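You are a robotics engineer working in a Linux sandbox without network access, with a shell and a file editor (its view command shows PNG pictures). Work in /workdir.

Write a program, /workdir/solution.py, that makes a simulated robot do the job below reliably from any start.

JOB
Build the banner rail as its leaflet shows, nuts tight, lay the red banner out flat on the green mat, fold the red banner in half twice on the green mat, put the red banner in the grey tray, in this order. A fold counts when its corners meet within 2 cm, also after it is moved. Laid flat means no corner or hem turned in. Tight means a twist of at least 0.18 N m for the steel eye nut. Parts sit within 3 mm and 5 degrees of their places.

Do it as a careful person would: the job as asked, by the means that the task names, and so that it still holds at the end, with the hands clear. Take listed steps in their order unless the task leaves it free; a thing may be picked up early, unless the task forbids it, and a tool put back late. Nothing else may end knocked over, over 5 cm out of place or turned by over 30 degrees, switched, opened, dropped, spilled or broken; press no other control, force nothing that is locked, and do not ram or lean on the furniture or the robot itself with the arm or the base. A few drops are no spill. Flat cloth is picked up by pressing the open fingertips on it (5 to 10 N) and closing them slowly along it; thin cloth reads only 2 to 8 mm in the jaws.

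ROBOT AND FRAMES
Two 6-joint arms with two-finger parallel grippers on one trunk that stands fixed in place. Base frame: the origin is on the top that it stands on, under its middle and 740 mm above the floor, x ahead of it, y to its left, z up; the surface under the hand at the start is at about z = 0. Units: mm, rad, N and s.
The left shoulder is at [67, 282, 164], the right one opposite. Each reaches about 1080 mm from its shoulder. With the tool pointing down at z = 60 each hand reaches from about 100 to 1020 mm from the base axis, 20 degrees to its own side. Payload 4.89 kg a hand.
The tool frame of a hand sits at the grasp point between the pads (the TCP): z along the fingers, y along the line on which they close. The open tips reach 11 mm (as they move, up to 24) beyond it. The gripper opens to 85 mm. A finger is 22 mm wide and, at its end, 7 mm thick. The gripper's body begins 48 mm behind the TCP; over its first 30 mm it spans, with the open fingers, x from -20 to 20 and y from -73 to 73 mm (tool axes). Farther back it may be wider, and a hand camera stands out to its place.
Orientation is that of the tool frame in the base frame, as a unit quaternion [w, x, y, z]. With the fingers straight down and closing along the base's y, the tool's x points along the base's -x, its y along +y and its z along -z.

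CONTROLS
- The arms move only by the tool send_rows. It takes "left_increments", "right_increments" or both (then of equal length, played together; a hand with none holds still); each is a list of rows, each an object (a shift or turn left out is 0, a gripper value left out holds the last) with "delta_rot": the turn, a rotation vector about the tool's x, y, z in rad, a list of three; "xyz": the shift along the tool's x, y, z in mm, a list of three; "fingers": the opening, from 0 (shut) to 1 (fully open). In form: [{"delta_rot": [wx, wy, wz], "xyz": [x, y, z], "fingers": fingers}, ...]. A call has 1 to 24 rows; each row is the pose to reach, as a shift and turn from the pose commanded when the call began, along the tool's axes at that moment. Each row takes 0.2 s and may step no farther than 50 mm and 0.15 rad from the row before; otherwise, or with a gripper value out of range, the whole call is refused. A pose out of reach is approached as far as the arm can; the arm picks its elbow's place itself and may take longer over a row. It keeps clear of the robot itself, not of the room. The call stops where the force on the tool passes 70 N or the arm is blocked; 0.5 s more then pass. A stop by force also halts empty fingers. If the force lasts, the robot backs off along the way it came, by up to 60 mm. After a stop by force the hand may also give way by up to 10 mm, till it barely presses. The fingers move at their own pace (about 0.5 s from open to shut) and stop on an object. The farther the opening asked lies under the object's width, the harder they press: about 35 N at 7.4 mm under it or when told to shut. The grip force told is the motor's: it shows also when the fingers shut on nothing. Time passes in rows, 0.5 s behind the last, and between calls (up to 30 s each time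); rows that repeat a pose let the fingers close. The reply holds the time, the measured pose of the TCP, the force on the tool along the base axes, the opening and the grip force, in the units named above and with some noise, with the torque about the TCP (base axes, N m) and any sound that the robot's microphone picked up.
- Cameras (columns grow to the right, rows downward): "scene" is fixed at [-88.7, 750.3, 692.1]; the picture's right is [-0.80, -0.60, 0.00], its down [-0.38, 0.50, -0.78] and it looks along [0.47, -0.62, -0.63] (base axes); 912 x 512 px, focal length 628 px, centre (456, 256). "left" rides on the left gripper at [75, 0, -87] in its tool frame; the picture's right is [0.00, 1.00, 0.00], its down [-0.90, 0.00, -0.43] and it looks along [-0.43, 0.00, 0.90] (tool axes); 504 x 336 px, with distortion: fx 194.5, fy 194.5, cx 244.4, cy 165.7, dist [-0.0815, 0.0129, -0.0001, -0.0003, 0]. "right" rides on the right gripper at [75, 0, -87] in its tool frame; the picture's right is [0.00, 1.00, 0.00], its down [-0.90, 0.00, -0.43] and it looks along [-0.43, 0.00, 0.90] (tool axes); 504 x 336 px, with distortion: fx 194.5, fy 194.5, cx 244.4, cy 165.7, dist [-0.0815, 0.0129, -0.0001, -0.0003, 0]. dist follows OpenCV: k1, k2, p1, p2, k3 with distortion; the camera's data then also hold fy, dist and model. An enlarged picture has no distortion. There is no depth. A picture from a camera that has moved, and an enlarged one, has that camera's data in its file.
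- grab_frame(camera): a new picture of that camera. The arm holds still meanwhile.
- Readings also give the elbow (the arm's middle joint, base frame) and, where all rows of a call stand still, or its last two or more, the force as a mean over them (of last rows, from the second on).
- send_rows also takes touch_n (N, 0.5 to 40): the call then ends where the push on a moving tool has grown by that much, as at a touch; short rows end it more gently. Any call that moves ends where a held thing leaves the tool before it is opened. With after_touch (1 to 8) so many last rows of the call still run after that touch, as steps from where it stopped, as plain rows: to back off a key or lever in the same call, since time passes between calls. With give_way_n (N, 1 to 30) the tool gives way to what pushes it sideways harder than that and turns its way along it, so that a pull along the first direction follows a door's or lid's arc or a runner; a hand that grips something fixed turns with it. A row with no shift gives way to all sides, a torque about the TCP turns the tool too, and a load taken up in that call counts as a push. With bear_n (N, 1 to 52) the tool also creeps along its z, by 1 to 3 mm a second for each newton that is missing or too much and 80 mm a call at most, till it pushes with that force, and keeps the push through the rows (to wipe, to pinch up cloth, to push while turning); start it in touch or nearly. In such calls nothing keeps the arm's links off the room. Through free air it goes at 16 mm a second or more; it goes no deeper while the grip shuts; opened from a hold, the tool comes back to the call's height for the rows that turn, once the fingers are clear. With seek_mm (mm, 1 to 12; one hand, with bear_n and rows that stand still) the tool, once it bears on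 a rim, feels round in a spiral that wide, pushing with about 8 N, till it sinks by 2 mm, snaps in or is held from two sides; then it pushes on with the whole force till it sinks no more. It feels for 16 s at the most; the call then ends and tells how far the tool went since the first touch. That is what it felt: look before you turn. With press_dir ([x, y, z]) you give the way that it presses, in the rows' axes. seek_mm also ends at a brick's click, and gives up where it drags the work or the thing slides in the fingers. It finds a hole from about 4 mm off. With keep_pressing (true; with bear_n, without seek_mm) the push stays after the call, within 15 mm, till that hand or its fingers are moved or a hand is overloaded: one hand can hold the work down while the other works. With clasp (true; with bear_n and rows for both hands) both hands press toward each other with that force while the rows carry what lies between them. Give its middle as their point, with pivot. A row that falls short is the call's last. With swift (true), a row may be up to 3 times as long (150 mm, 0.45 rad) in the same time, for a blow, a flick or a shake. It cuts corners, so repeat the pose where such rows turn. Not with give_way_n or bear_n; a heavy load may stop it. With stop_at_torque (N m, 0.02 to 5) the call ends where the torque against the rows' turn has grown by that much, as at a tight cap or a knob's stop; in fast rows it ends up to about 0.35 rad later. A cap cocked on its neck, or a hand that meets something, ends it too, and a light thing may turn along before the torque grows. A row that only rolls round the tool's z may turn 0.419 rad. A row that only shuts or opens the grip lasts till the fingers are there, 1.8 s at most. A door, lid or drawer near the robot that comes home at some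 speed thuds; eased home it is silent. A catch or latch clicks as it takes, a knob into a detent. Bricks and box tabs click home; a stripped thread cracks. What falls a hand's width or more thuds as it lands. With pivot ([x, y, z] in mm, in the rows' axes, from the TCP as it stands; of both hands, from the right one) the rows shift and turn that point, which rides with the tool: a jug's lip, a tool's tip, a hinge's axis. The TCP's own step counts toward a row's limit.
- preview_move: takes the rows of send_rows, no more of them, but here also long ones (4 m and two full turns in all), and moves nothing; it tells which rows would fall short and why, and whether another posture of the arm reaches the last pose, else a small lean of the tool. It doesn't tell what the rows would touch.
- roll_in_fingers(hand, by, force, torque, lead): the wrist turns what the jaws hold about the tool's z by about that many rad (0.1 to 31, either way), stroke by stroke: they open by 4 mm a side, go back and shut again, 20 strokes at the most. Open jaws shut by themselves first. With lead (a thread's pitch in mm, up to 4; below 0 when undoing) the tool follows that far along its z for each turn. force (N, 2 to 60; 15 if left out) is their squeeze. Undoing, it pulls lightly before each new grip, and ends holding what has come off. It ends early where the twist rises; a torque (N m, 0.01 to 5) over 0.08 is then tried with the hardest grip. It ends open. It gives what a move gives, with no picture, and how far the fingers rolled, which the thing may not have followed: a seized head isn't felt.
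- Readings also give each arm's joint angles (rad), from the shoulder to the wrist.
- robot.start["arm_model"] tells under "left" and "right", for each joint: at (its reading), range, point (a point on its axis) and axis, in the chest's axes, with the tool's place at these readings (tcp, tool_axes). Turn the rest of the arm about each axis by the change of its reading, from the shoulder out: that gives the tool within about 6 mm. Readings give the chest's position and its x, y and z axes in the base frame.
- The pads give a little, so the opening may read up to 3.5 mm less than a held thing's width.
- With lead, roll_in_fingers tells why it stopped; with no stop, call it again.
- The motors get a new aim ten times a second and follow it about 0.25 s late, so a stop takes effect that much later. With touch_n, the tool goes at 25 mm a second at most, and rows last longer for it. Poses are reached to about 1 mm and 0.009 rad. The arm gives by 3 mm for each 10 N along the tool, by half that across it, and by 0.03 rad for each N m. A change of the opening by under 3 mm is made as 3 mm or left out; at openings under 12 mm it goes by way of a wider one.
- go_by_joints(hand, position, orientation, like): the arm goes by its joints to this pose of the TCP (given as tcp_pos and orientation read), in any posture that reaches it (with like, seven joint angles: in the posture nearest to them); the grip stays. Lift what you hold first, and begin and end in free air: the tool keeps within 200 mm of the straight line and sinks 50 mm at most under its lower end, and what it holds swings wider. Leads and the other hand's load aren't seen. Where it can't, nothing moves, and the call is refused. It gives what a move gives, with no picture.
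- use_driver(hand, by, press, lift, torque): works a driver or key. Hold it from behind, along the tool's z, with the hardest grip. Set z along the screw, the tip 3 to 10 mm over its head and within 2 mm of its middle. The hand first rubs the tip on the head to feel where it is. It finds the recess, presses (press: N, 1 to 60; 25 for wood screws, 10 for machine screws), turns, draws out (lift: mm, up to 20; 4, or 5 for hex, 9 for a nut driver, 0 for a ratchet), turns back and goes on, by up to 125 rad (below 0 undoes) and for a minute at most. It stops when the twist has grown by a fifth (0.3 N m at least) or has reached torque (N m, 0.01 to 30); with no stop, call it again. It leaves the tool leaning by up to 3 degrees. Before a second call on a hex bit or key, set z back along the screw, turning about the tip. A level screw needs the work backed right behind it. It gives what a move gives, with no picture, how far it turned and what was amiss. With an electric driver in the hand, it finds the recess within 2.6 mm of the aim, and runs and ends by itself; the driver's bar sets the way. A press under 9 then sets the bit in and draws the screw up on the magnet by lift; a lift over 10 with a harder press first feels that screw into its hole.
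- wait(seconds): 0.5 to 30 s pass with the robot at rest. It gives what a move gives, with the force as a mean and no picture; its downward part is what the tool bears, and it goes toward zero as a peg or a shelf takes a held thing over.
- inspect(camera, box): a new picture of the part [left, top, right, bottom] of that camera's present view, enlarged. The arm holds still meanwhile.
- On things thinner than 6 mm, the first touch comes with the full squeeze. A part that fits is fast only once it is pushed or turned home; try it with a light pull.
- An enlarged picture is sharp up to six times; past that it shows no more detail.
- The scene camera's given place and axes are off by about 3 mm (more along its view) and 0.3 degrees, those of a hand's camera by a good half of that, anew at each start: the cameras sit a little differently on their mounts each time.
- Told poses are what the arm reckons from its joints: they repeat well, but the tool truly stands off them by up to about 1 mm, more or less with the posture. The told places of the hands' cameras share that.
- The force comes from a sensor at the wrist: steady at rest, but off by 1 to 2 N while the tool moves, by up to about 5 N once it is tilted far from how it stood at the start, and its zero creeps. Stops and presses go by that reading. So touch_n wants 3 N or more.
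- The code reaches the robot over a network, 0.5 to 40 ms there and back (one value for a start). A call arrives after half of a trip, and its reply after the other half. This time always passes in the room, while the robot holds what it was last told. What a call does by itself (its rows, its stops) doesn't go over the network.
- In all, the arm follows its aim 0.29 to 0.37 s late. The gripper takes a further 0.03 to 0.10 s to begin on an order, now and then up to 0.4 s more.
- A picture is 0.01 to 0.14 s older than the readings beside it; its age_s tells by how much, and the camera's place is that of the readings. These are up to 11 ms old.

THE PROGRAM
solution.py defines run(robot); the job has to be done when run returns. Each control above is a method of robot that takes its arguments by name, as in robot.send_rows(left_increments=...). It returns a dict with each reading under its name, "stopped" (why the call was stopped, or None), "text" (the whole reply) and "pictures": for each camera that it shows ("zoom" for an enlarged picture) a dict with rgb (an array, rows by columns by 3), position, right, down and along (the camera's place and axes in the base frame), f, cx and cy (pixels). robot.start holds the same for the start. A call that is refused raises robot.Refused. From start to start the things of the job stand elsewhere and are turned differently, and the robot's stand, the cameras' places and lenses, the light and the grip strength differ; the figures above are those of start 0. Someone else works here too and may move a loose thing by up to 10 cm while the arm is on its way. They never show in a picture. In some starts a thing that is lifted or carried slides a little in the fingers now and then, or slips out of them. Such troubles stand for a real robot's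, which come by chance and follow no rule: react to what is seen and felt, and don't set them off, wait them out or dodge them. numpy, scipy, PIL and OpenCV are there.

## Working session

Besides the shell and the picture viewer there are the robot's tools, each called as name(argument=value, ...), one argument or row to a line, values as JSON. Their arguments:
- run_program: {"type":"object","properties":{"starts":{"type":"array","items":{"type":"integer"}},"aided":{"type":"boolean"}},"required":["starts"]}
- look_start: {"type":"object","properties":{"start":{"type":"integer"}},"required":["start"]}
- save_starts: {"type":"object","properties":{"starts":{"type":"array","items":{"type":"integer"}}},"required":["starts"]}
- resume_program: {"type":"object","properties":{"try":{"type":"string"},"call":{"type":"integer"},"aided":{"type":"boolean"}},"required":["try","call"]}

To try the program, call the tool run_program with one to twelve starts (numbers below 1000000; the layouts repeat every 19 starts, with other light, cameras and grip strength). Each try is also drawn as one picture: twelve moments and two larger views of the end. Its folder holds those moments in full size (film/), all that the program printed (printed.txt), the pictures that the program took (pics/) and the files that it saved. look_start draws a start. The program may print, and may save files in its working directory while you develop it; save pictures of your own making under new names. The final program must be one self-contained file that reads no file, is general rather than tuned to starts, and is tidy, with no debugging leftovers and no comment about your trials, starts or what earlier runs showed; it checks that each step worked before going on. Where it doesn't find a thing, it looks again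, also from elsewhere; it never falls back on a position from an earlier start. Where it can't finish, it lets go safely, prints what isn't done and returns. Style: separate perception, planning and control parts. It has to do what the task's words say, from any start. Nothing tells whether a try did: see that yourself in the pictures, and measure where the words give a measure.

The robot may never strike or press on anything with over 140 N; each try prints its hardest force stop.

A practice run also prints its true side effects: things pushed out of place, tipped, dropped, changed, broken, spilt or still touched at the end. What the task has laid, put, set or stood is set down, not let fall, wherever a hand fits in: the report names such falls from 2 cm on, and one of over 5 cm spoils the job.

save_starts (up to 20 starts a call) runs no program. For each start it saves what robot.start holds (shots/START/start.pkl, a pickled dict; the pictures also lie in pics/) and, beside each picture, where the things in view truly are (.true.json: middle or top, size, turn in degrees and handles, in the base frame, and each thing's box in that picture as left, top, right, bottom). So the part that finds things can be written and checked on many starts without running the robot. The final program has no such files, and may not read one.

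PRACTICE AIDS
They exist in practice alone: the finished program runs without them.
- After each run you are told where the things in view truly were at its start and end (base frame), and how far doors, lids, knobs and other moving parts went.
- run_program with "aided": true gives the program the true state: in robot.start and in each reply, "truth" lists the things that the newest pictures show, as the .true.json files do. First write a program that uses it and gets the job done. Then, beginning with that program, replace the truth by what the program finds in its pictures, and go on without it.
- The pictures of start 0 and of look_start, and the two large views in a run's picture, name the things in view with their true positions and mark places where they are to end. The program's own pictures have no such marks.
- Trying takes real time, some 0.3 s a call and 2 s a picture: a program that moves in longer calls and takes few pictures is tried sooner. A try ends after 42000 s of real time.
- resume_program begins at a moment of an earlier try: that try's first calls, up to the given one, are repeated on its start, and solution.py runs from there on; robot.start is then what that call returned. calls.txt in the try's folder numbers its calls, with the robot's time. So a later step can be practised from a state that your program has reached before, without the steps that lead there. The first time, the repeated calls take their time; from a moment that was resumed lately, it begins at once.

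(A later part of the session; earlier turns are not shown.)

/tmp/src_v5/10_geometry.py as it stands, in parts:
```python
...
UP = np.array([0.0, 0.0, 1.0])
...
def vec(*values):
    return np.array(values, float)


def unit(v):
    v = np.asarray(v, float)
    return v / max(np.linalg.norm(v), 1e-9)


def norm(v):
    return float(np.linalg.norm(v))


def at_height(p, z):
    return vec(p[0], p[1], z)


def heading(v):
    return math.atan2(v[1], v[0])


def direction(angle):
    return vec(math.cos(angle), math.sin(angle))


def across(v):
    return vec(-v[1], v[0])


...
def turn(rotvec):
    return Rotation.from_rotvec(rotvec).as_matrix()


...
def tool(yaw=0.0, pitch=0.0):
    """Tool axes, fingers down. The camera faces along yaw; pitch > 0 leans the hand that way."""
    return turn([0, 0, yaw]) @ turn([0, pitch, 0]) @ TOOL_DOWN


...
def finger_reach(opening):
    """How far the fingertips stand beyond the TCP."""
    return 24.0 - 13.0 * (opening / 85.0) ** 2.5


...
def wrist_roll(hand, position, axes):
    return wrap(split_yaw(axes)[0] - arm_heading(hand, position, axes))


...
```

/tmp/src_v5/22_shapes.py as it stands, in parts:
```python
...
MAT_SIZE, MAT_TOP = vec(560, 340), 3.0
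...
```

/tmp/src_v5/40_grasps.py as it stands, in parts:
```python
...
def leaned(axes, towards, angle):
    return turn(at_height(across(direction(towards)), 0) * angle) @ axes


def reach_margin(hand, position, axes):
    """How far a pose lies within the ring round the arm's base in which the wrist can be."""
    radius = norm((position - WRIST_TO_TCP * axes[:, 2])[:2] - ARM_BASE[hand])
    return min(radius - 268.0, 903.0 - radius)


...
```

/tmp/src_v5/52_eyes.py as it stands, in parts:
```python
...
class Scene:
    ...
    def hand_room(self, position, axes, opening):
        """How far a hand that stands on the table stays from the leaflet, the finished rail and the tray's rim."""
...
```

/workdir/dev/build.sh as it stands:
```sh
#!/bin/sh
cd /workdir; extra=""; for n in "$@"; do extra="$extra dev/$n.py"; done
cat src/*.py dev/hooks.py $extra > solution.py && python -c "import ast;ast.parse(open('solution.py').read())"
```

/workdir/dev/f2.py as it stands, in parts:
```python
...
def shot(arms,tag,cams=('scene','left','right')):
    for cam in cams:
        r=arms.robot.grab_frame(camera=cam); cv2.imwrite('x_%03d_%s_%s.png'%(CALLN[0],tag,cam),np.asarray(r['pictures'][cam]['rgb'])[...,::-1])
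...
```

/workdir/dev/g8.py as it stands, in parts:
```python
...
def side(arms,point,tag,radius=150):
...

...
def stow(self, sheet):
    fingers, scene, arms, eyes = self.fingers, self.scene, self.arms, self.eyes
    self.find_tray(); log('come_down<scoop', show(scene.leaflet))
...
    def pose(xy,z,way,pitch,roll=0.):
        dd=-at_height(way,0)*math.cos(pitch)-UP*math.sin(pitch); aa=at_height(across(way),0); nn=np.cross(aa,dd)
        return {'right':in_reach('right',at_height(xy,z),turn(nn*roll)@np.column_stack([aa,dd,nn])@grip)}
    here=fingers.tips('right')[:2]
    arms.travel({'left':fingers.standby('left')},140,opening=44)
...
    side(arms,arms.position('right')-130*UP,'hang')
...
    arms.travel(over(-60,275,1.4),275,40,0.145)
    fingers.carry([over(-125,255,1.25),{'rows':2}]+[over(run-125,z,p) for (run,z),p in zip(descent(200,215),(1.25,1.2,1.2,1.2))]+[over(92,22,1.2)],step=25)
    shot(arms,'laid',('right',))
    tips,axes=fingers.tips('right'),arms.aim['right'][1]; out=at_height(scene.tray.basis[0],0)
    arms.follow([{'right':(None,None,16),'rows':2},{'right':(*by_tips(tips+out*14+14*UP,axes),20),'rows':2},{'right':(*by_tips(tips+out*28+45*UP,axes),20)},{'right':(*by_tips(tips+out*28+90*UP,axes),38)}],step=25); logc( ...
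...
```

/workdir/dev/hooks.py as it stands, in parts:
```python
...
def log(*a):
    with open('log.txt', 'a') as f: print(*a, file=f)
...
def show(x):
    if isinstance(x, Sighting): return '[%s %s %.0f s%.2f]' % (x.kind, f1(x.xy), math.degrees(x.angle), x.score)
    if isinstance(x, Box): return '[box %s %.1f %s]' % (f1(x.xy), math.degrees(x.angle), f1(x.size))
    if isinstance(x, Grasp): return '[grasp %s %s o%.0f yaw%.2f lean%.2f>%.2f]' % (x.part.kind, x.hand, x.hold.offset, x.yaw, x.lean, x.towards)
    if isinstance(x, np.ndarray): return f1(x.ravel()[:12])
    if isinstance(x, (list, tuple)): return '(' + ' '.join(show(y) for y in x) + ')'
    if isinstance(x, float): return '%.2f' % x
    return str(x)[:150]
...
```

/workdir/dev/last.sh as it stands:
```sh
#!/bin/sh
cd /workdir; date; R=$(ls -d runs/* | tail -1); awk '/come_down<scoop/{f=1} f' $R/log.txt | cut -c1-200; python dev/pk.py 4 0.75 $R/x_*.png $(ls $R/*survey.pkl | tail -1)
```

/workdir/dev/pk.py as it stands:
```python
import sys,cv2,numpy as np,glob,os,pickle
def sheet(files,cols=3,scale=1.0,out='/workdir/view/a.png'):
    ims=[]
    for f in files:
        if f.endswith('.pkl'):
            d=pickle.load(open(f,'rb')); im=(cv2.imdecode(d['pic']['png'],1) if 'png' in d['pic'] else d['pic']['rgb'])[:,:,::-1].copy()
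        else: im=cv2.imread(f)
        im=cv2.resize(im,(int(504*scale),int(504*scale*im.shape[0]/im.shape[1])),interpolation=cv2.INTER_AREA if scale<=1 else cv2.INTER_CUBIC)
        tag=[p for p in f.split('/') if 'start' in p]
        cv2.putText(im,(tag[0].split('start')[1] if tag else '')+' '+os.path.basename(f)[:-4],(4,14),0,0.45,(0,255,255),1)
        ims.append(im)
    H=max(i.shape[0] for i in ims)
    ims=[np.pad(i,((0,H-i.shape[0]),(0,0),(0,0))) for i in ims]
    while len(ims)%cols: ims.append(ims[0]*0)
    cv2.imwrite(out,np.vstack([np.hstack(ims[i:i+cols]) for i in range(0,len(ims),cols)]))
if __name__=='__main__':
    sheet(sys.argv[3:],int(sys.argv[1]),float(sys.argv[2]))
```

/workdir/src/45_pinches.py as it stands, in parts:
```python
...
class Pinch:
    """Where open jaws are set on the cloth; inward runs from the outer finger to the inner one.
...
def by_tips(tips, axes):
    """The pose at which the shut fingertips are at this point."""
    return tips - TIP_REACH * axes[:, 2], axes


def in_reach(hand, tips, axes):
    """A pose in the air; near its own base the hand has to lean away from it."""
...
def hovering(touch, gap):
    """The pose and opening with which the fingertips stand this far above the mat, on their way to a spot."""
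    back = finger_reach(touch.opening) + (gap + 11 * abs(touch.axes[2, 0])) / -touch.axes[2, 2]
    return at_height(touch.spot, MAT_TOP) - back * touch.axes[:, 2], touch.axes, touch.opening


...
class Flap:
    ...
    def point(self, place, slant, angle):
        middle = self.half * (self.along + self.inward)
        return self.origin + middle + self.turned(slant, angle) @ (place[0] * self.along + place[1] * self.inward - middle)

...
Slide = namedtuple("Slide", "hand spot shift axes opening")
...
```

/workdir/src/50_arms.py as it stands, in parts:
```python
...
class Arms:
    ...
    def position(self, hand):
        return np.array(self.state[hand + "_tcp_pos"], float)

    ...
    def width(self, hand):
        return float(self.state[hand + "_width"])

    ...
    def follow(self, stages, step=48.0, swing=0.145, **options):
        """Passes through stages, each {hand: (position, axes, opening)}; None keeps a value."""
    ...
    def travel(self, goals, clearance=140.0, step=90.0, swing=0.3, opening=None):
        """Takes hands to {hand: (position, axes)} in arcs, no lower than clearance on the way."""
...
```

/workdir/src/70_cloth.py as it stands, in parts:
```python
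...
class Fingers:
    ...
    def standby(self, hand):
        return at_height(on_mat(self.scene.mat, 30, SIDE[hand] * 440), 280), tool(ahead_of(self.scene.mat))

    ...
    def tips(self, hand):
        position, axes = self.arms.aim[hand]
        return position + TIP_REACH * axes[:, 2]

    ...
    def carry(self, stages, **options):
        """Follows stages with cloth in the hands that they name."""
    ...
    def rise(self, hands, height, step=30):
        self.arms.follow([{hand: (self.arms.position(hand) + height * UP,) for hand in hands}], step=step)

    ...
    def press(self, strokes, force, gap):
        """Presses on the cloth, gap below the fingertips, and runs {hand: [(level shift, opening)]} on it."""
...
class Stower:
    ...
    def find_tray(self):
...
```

View /workdir/view/a.png

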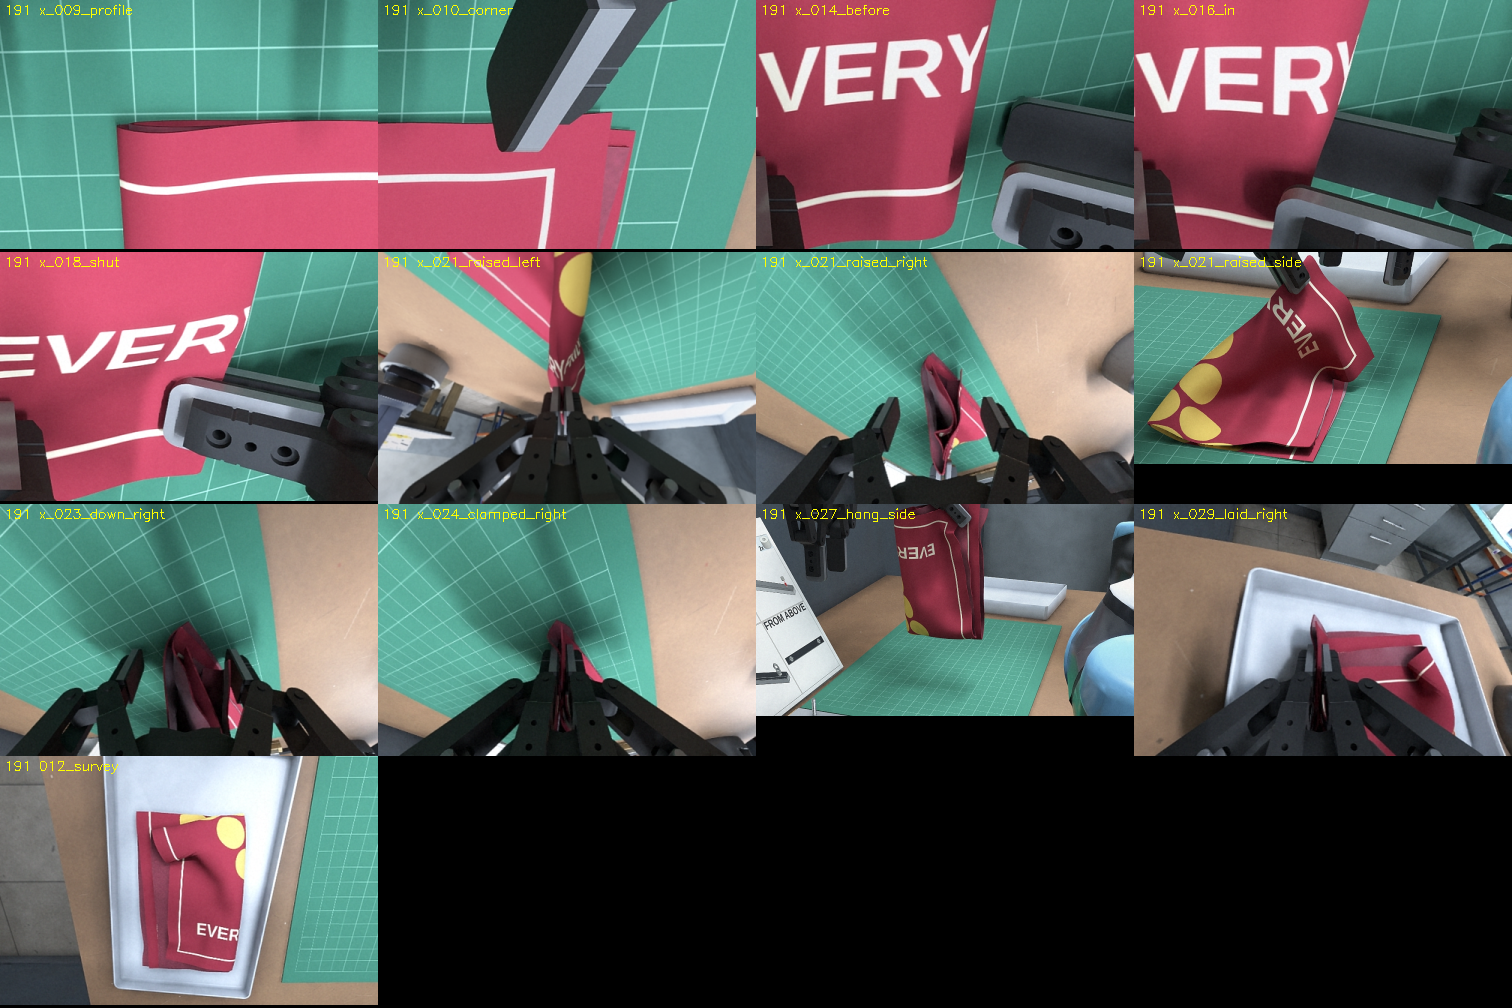

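```bash
cd /workdir; cp dev/g8.py dev/g8_049.py; python - <<'E'
s=open('dev/g8_049.py').read()
head=s[:s.index('SL=1.0')]
body='''
TH=0.85; YAW=0.95; W=44; INSIDE=21; END=28
def stow(self, sheet):
    fingers, scene, arms, eyes = self.fingers, self.scene, self.arms, self.eyes
    self.find_tray(); log('come_down<scoop', show(scene.leaflet))
    fl,nl,nr,fr=sheet.corners; a=unit(fr-nr); d=across(a); A,D=at_height(a,0),at_height(d,0); L=norm(fr-nr)
    def blade(along,yaw,w=W,gap=0.8,lift=0.):
        b=heading(a)-yaw; ax=leaned(tool(b+math.pi/2),b,TH); u=-at_height(direction(b),0)*math.cos(TH)+UP*math.sin(TH)
        return (at_height(nr+a*along+d*INSIDE,MAT_TOP+7*math.sin(TH)+gap)+u*(w/2+lift)-finger_reach(w)*ax[:,2],ax,w)
    pin=Slide('left',nr+a*65+d*125,vec(0,0),leaned(tool(heading(a)),heading(d),0.3),0.)
    log('room',[(round(scene.hand_room(*blade(*k))),round(reach_margin('right',*blade(*k)[:2]))) for k in ((L+14,0),(L-40,YAW),(END,YAW))])
    arms.travel({'right':blade(L+14,0,gap=70)[:2],'left':hovering(pin,60)[:2]},130,opening=W)
    arms.follow([{'right':blade(L+14,0),'left':hovering(pin,14)},{}],step=25)
    fingers.press({'left':[]},4.,10.)
    arms.follow([{'right':blade(L-16,0)}],step=8); side(arms,at_height(fr,20),'in',70)
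    arms.follow([{'right':blade(L-50,YAW)}],step=8); side(arms,at_height(fr-a*40,20),'turned',70); shot(arms,'turned',('right',))
    arms.follow([{'right':blade(END,YAW)}],step=8); side(arms,at_height(nr+a*40,20),'end',70); shot(arms,'end',('right',))
    arms.follow([{'right':(*blade(END,YAW,max(w1,5),lift=2)[:2],w)} for w1,w in ((34,W),(24,34),(14,24),(5,14),(5,0),(5,0))]); log('   = WID%.1f'%arms.width('right')); shot(arms,'clamped',('right',))
    fingers.rise(['left'],90)
    b=heading(a)-YAW; R=turn(-at_height(across(direction(b)),0)*(math.pi/2-TH))
    grip=np.column_stack([R@v for v in (A,D,UP)]).T@arms.aim['right'][1]; log(grip.round(2).tolist())
    def pose(xy,z,way,pitch,roll=0.):
        dd=-at_height(way,0)*math.cos(pitch)-UP*math.sin(pitch); aa=at_height(across(way),0); nn=np.cross(aa,dd)
        return {'right':in_reach('right',at_height(xy,z),turn(nn*roll)@np.column_stack([aa,dd,nn])@grip)}
    here=fingers.tips('right')[:2]
    arms.travel({'left':fingers.standby('left')},140,opening=44)
    fingers.carry([pose(here+d*run+a*fw,z,-d,pitch) for run,fw,z,pitch in ((10,0,60,1.0),(45,10,130,1.25),(105,25,200,1.45),(170,40,275,1.57))],step=30)
    side(arms,arms.position('right')-130*UP,'hang')
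    def over(run,z,pitch): return pose(scene.tray.point(run,-40),z,scene.tray.basis[0],pitch)
'''
tail=s[s.index("    arms.travel(over(-60,275,1.4)"):]
open('dev/g8.py','w').write(head+body+tail)
E
dev/build.sh f2 g8
```

```text
(no output)
```

resume_program(
  try="039_start191",
  call=72,
  aided=true,
)

```text
start 191: the program ran to its end; ended at 171 s after 31 calls; force stops 0; side effects: none; picture: runs/050_start191/film.png
truly, at the start (base frame, mm): black clamp strip middle [274.0, 326.0, 5.0], turned 2.0 degrees; white nylon spacer middle [481.0, 351.0, 5.0], turned 51.0 degrees; white nylon spacer middle [385.0, 391.0, 5.0], turned -67.0 degrees; steel eye nut middle [201.0, 441.0, 8.0], turned -91.0 degrees; steel eye nut middle [267.0, 393.0, 8.0], turned -107.0 degrees; red banner middle [366.0, -69.0, 24.0], its own corners [[283.0, -182.0, 4.0], [388.0, -138.0, 4.0], [530.0, -93.0, 4.0], [363.0, -4.0, 37.0]], 23% lying open; green mat top [372.0, -100.0, 3.0], turned -90.0 degrees; banner rail leaflet middle [648.0, 215.0, 133.0], turned -91.0 degrees; banner rail middle [372.0, 235.0, 29.0], turned 0.0 degrees
truly, at the end (base frame, mm): black clamp strip middle [274.0, 326.0, 5.0], turned 2.0 degrees; white nylon spacer middle [481.0, 351.0, 5.0], turned 51.0 degrees; white nylon spacer middle [385.0, 391.0, 5.0], turned -67.0 degrees; steel eye nut middle [201.0, 441.0, 8.0], turned -91.0 degrees; steel eye nut middle [267.0, 393.0, 8.0], turned -107.0 degrees; red banner middle [407.0, -545.0, 8.0], its own corners [[508.0, -610.0, 10.0], [501.0, -625.0, 5.0], [504.0, -624.0, 6.0], [497.0, -622.0, 8.0]], 26% lying open; green mat top [372.0, -100.0, 3.0], turned -90.0 degrees; grey tray top [387.0, -535.0,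 4.0], turned -96.0 degrees; banner rail middle [372.0, 235.0, 29.0], turned 0.0 degrees; grey tray middle [387.0, -535.0, 18.0], turned -96.0 degrees; banner rail leaflet middle [648.0, 215.0, 133.0], turned -91.0 degrees
```

```bash
cd /workdir; dev/last.sh
```

```text
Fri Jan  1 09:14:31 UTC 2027
come_down<scoop None
room [(14, 311), (14, 147), (14, 75)]
8 137.7 stow<go  l(311.6,-26.7,86.1) F(0.1,1.2,-1.0) T0.02 j0.70 w44.5 r(407.9,-155.4,108.4) F(-1.3,1.8,-1.0) T0.18 j-1.42 w44.7 
   C v (257,-181,9) (249,-173,4) (246,-174,6) (247,-169,7) open 0.26 top 22.0
9 139.2 stow<go  l(312.0,-41.3,39.2) F(-0.2,0.8,-0.7) T0.04 j0.73 w0.0 r(407.6,-155.7,39.3) F(-1.3,2.2,0.2) T0.22 j-1.42 w44.7 
   C v (257,-181,9) (249,-173,4) (246,-174,6) (247,-169,7) open 0.26 top 22.0
10 141.2 press<stow bear_n=4 l(311.8,-44.2,30.8) F(-0.2,1.1,-0.4) T0.04 j0.73 w0.0 
   C v (257,-181,9) (249,-173,4) (246,-174,6) (247,-169,7) open 0.26 top 23.0
11 142.7 stow<go  r(378.2,-156.1,39.4) F(-1.1,1.9,0.0) T0.19 j-1.41 w44.7 
   C v (256,-180,9) (249,-173,4) (246,-174,6) (247,-169,7) open 0.26 top 25.0
12 144.9 stow<go  r(343.3,-157.7,40.1) F(-0.8,2.3,-1.0) T0.06 j-0.89 w44.7 
   C v (255,-180,9) (248,-173,4) (245,-173,6) (246,-168,7) open 0.24 top 52.0
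13 147.4 stow<go  r(277.6,-158.2,39.3) F(-1.2,1.7,0.5) T0.00 j-0.90 w44.7 
   C v (244,-173,21) (234,-161,4) (233,-163,7) (236,-160,8) open 0.26 top 36.0
14 149.9 stow<go  r(285.7,-168.9,29.0) F(-3.3,4.0,5.7) T0.01 j-0.93 w4.7 
   C v (248,-177,18) (238,-164,4) (236,-167,5) (240,-163,7) open 0.25 top 42.0
   = WID4.7
15 151.2 rise<stow  l(310.6,-44.0,120.7) F(0.0,0.9,-1.2) T0.01 j0.74 w0.0 
   C v (248,-177,18) (238,-165,4) (236,-167,5) (240,-163,7) open 0.25 top 43.0
[[-0.81, 0.0, -0.58], [-0.58, 0.0, 0.81], [0.0, 1.0, -0.0]]
16 153.1 stow<go  l(401.7,339.4,279.9) F(0.1,0.2,-0.7) T0.01 j-0.16 w43.9 
   C v (248,-177,18) (238,-165,4) (236,-167,5) (240,-163,7) open 0.25 top 43.0
17 156.7 carry<stow  r(328.0,15.9,294.4) F(-1.1,1.3,0.0) T0.10 j0.50 w4.4 
   C v (288,18,298) (272,9,281) (274,9,286) (277,15,283) open 0.06 top 299.0
18 160.9 stow<go  r(330.0,-553.0,294.3) F(0.5,0.1,-0.2) T-0.12 j-1.96 w4.4 
   C v (323,-593,299) (326,-609,278) (326,-609,287) (324,-604,284) open 0.07 top 299.0
19 165.7 carry<stow  r(485.9,-569.7,40.8) F(-1.7,0.5,4.4) T0.00 j-1.80 w4.4 
   C v (479,-609,46) (494,-620,23) (477,-625,34) (476,-621,33) open 0.25 top 46.0
20 169.1 stow<go  r(513.0,-572.3,130.0) F(-1.2,0.8,-0.8) T0.08 j-1.79 w38.5 
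   C v (508,-610,10) (501,-625,5) (504,-624,6) (497,-622,8) open 0.26 top 29.0
   C off (508,-610,10) (501,-625,5) (504,-624,6) (497,-622,8) open 0.26 top 29.0
21 171.2 look_over<survey  l(401.8,339.2,279.7) F(0.2,-0.1,-0.8) T0.02 j-0.15 w43.9 r(439.8,-534.0,299.8) F(0.6,0.3,0.0) T-0.01 j-0.63 w44.5 
22   pic 006_survey
   C tray (508,-610,10) (501,-625,5) (504,-624,6) (497,-622,8) open 0.26 top 29.0
   = END/S17
real 317.4446761608124
```

View /workdir/view/a.png

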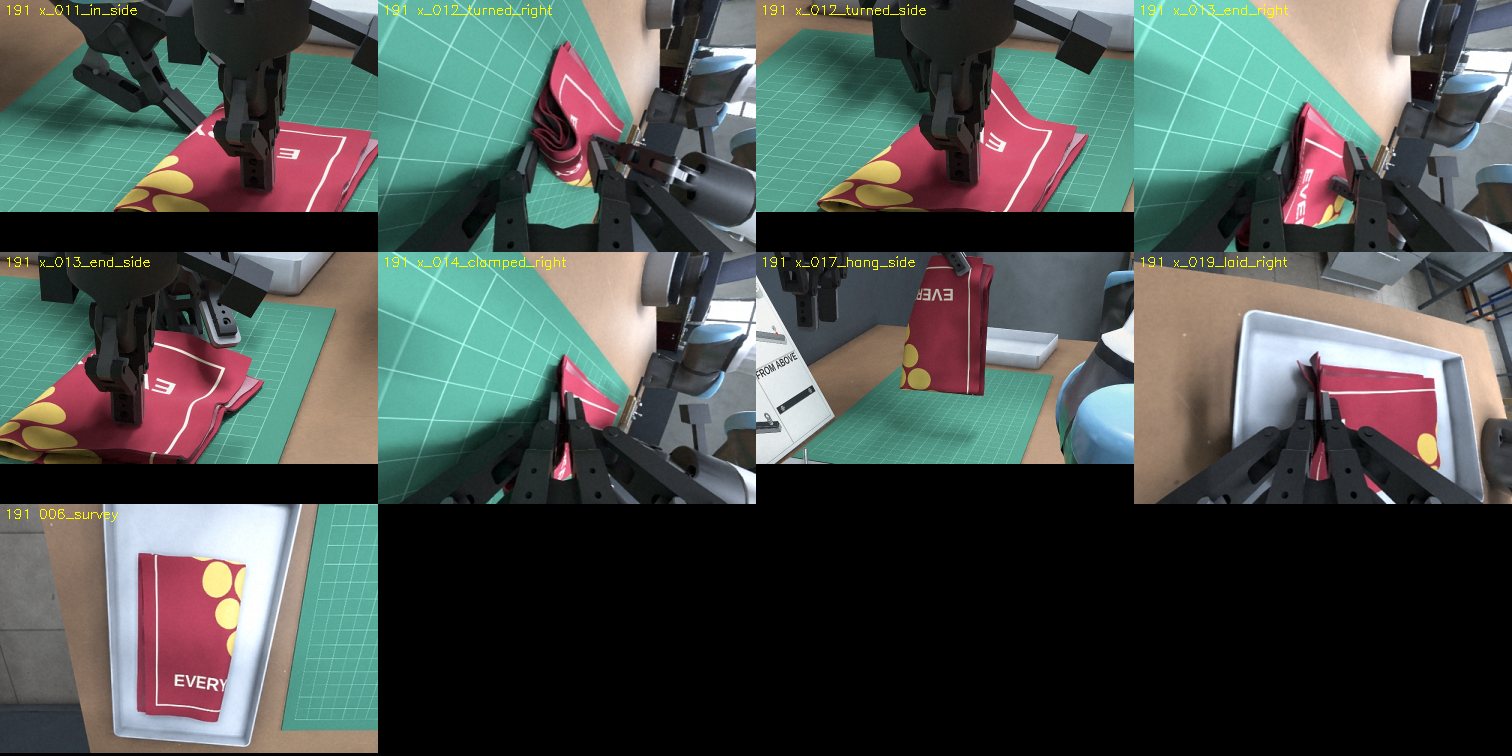

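```bash
cd /workdir; cp dev/g8.py dev/g8_050.py; R=runs/050_start191; python dev/pk.py 2 1.5 $R/x_011_in_side.png $R/x_012_turned_right.png $R/x_013_end_right.png $R/x_013_end_side.png
```

```text
(no output)
```

View /workdir/view/a.png

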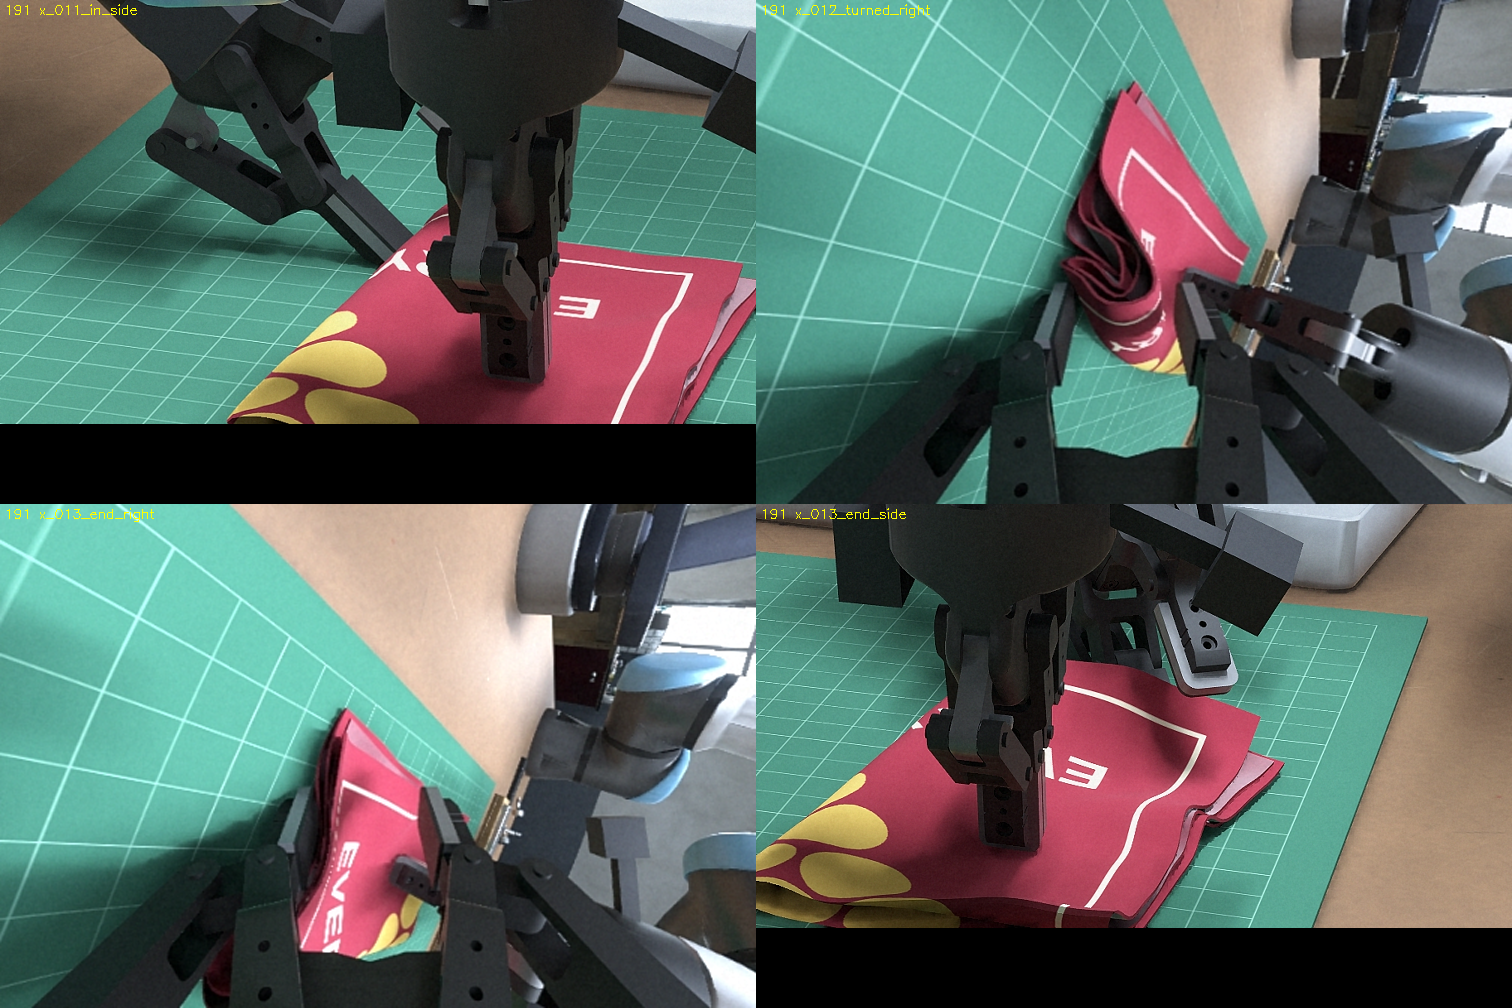

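```bash
cd /workdir; python - <<'E'
s=open('dev/g8_050.py').read()
i=s.index("    pin=Slide("); j=s.index("    b=heading(a)-YAW; R=")
s=s[:i]+'''    spot=fr-a*30+d*88; lax=leaned(tool(heading(a)+math.pi/2),heading(d),0.35)
    pinch=Pinch('left',spot,-a,heading(a)+math.pi/2,lax,44.,1.); log(wrist_roll('left',*hovering(pinch,0)[:2]))
    fingers.pinch([pinch],sheet.cloth,22); log('   = WID%.1f'%arms.width('left'))
    def lifted(back,z): return by_tips(at_height(fr-a*back+d*88,z),lax)
    arms.travel({'right':blade(L+20,YAW,gap=70)[:2]},130,opening=W)
    arms.follow([{'right':blade(L+20,YAW),'left':lifted(40,55)},{}],step=25); shot(arms,'before',('right',)); side(arms,at_height(fr,20),'before',90)
    arms.follow([{'right':blade(L-25,YAW)}],step=10); shot(arms,'in',('right',))
    arms.follow([{'right':blade(L-60,YAW)}],step=10); shot(arms,'mid',('right',))
    arms.follow([{'right':blade(END,YAW),'left':lifted(36,30)}],step=10); side(arms,at_height(nr+a*40,20),'end',70); shot(arms,'end',('right',))
    arms.follow([{'right':(*blade(END,YAW,max(w1,5),lift=4)[:2],w)} for w1,w in ((46,W),(32,46),(18,32),(5,18),(5,0),(5,0))]); log('   = WID%.1f'%arms.width('right')); shot(arms,'clamped',('right',))
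    arms.follow([{'left':(None,None,20),'rows':2},{'left':(arms.aim['left'][0]+60*UP,None,20)}],step=25)
'''+s[j:]
s=s.replace('W=44; INSIDE','W=60; INSIDE')
open('dev/g8.py','w').write(s)
E
dev/build.sh f2 g8
```

```text
(no output)
```

resume_program(
  try="039_start191",
  call=72,
  aided=true,
)

```text
start 191: the program ran to its end; ended at 177 s after 36 calls; force stops 0; side effects: none; picture: runs/051_start191/film.png
truly, at the start (base frame, mm): black clamp strip middle [274.0, 326.0, 5.0], turned 2.0 degrees; white nylon spacer middle [481.0, 351.0, 5.0], turned 51.0 degrees; white nylon spacer middle [385.0, 391.0, 5.0], turned -67.0 degrees; steel eye nut middle [201.0, 441.0, 8.0], turned -91.0 degrees; steel eye nut middle [267.0, 393.0, 8.0], turned -107.0 degrees; red banner middle [366.0, -69.0, 24.0], its own corners [[283.0, -182.0, 4.0], [388.0, -138.0, 4.0], [530.0, -93.0, 4.0], [363.0, -4.0, 37.0]], 23% lying open; green mat top [372.0, -100.0, 3.0], turned -90.0 degrees; banner rail leaflet middle [648.0, 215.0, 133.0], turned -91.0 degrees; banner rail middle [372.0, 235.0, 29.0], turned 0.0 degrees
truly, at the end (base frame, mm): black clamp strip middle [274.0, 326.0, 5.0], turned 2.0 degrees; white nylon spacer middle [481.0, 351.0, 5.0], turned 51.0 degrees; white nylon spacer middle [385.0, 391.0, 5.0], turned -67.0 degrees; steel eye nut middle [201.0, 441.0, 8.0], turned -91.0 degrees; steel eye nut middle [267.0, 393.0, 8.0], turned -107.0 degrees; red banner middle [412.0, -553.0, 9.0], its own corners [[508.0, -605.0, 11.0], [482.0, -651.0, 5.0], [487.0, -651.0, 7.0], [473.0, -650.0, 34.0]], 26% lying open; green mat top [372.0, -100.0, 3.0], turned -90.0 degrees; grey tray top [387.0, -535.0, 4.0],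 turned -96.0 degrees; banner rail middle [372.0, 235.0, 29.0], turned 0.0 degrees; grey tray middle [387.0, -535.0, 18.0], turned -96.0 degrees; banner rail leaflet middle [648.0, 215.0, 133.0], turned -91.0 degrees
```

```bash
cd /workdir; dev/last.sh
```

```text
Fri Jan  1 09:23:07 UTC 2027
come_down<scoop None
2.263955900296976
   = pinch [l (361.1,-89.3) in-180 yaw1.58]
8 137.5 come_over<come_down  l(359.0,-52.8,102.9) F(0.0,1.5,-0.7) T0.01 j2.25 w44.5 r(402.0,-539.9,278.4) F(-0.1,-0.2,-0.4) T0.01 j-0.71 w44.7 
   C v (257,-181,9) (249,-173,4) (246,-174,6) (247,-169,7) open 0.26 top 22.0
9   pic 006_expect_unmoved
10 138.6 come_down<pinch  l(360.5,-72.1,48.5) F(0.1,1.5,-0.6) T0.05 j2.28 w44.5 
   C v (257,-181,9) (249,-173,4) (246,-174,6) (247,-169,7) open 0.26 top 22.0
11 142.5 press<pinch bear_n=7 l(339.0,-80.1,32.8) F(1.2,1.3,8.3) T0.05 j2.32 w2.3 
   C v (257,-182,9) (249,-176,4) (245,-177,6) (247,-172,7) open 0.23 top 40.0
12 143.8 rise<pinch  l(337.9,-79.7,57.1) F(0.3,1.2,-1.0) T0.01 j2.31 w2.1 
   C v (259,-182,9) (248,-176,4) (245,-176,6) (246,-171,7) open 0.23 top 47.0
   C pinched True (259,-182,9) (248,-176,4) (245,-176,6) (246,-171,7) open 0.23 top 47.0
   = WID2.1
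13 145.7 stow<go  r(407.7,-150.5,112.3) F(-1.3,2.2,-0.2) T0.03 j-0.86 w60.3 
   C v (259,-182,9) (248,-176,4) (245,-176,6) (246,-171,7) open 0.23 top 47.0
14 147.1 stow<go  l(350.9,-81.2,76.8) F(-0.7,0.9,-1.3) T0.04 j2.30 w2.1 r(408.0,-150.4,43.1) F(-1.2,1.6,0.4) T0.02 j-0.86 w60.8 
   C v (294,-190,8) (248,-176,4) (244,-176,6) (246,-171,7) open 0.24 top 67.0
15 148.9 stow<go  r(363.4,-151.1,43.2) F(-0.5,2.7,-0.6) T0.09 j-0.86 w60.8 
   C v (296,-190,9) (247,-175,4) (243,-176,6) (245,-171,7) open 0.23 top 66.0
16 151.1 stow<go  r(334.1,-151.0,44.6) F(14.5,9.2,3.0) T-0.51 j-0.86 w61.1 
   C v (282,-191,8) (234,-173,4) (231,-173,6) (233,-168,7) open 0.23 top 62.0
17 153.0 stow<go  l(354.9,-81.4,51.9) F(0.0,1.0,-0.3) T0.03 j2.30 w2.1 r(273.0,-152.4,43.3) F(-1.2,1.9,0.1) T0.01 j-0.88 w60.3 
   C v (255,-173,21) (201,-153,4) (198,-152,6) (201,-148,7) open 0.24 top 61.0
18 156.1 stow<go  r(284.4,-167.6,29.9) F(-1.8,2.8,4.0) T-0.03 j-0.93 w4.7 
   C v (255,-172,20) (203,-153,4) (199,-152,6) (201,-148,7) open 0.25 top 59.0
   = WID4.7
19 158.0 stow<go  l(354.1,-81.5,112.9) F(-0.1,1.4,-1.6) T0.01 j2.30 w20.0 
   C v (254,-172,20) (203,-153,4) (199,-152,6) (201,-148,7) open 0.25 top 59.0
[[-0.81, -0.0, -0.58], [-0.58, 0.0, 0.81], [0.0, 1.0, -0.0]]
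20 160.1 stow<go  l(401.1,339.5,279.5) F(-0.2,0.1,-0.5) T-0.01 j-0.16 w43.9 
   C v (254,-172,20) (203,-153,4) (199,-152,6) (201,-148,7) open 0.25 top 59.0
21 163.7 carry<stow  r(326.3,17.1,293.5) F(-1.1,0.7,-0.3) T0.04 j0.49 w4.4 
   C v (295,18,295) (238,6,263) (234,8,269) (238,9,264) open 0.07 top 314.0
22 167.9 stow<go  r(329.9,-553.5,294.0) F(0.2,0.2,0.9) T-0.11 j-1.96 w4.4 
   C v (325,-585,296) (341,-640,265) (340,-643,268) (334,-641,265) open 0.07 top 314.0
23 172.8 carry<stow  r(485.2,-569.6,40.7) F(-1.6,0.4,2.8) T0.02 j-1.81 w4.7 
   C v (481,-602,43) (481,-651,5) (486,-651,7) (466,-649,37) open 0.24 top 60.0
24 175.3 stow<go  r(512.9,-572.5,130.7) F(-0.3,-1.2,-0.5) T-0.07 j-1.79 w38.0 
   C v (508,-605,11) (482,-651,5) (487,-651,7) (473,-650,34) open 0.26 top 34.0
   C off (508,-605,11) (482,-651,5) (487,-651,7) (473,-650,34) open 0.26 top 34.0
25 177.3 look_over<survey  l(401.1,339.8,279.4) F(0.1,-0.1,-0.7) T0.00 j-0.16 w43.9 r(439.1,-533.0,299.4) F(0.1,0.1,-0.1) T-0.02 j-0.63 w43.9 
26   pic 007_survey
   C tray (508,-605,11) (482,-651,5) (487,-651,7) (473,-650,34) open 0.26 top 34.0
   = END/S61
real 397.2252974510193
```

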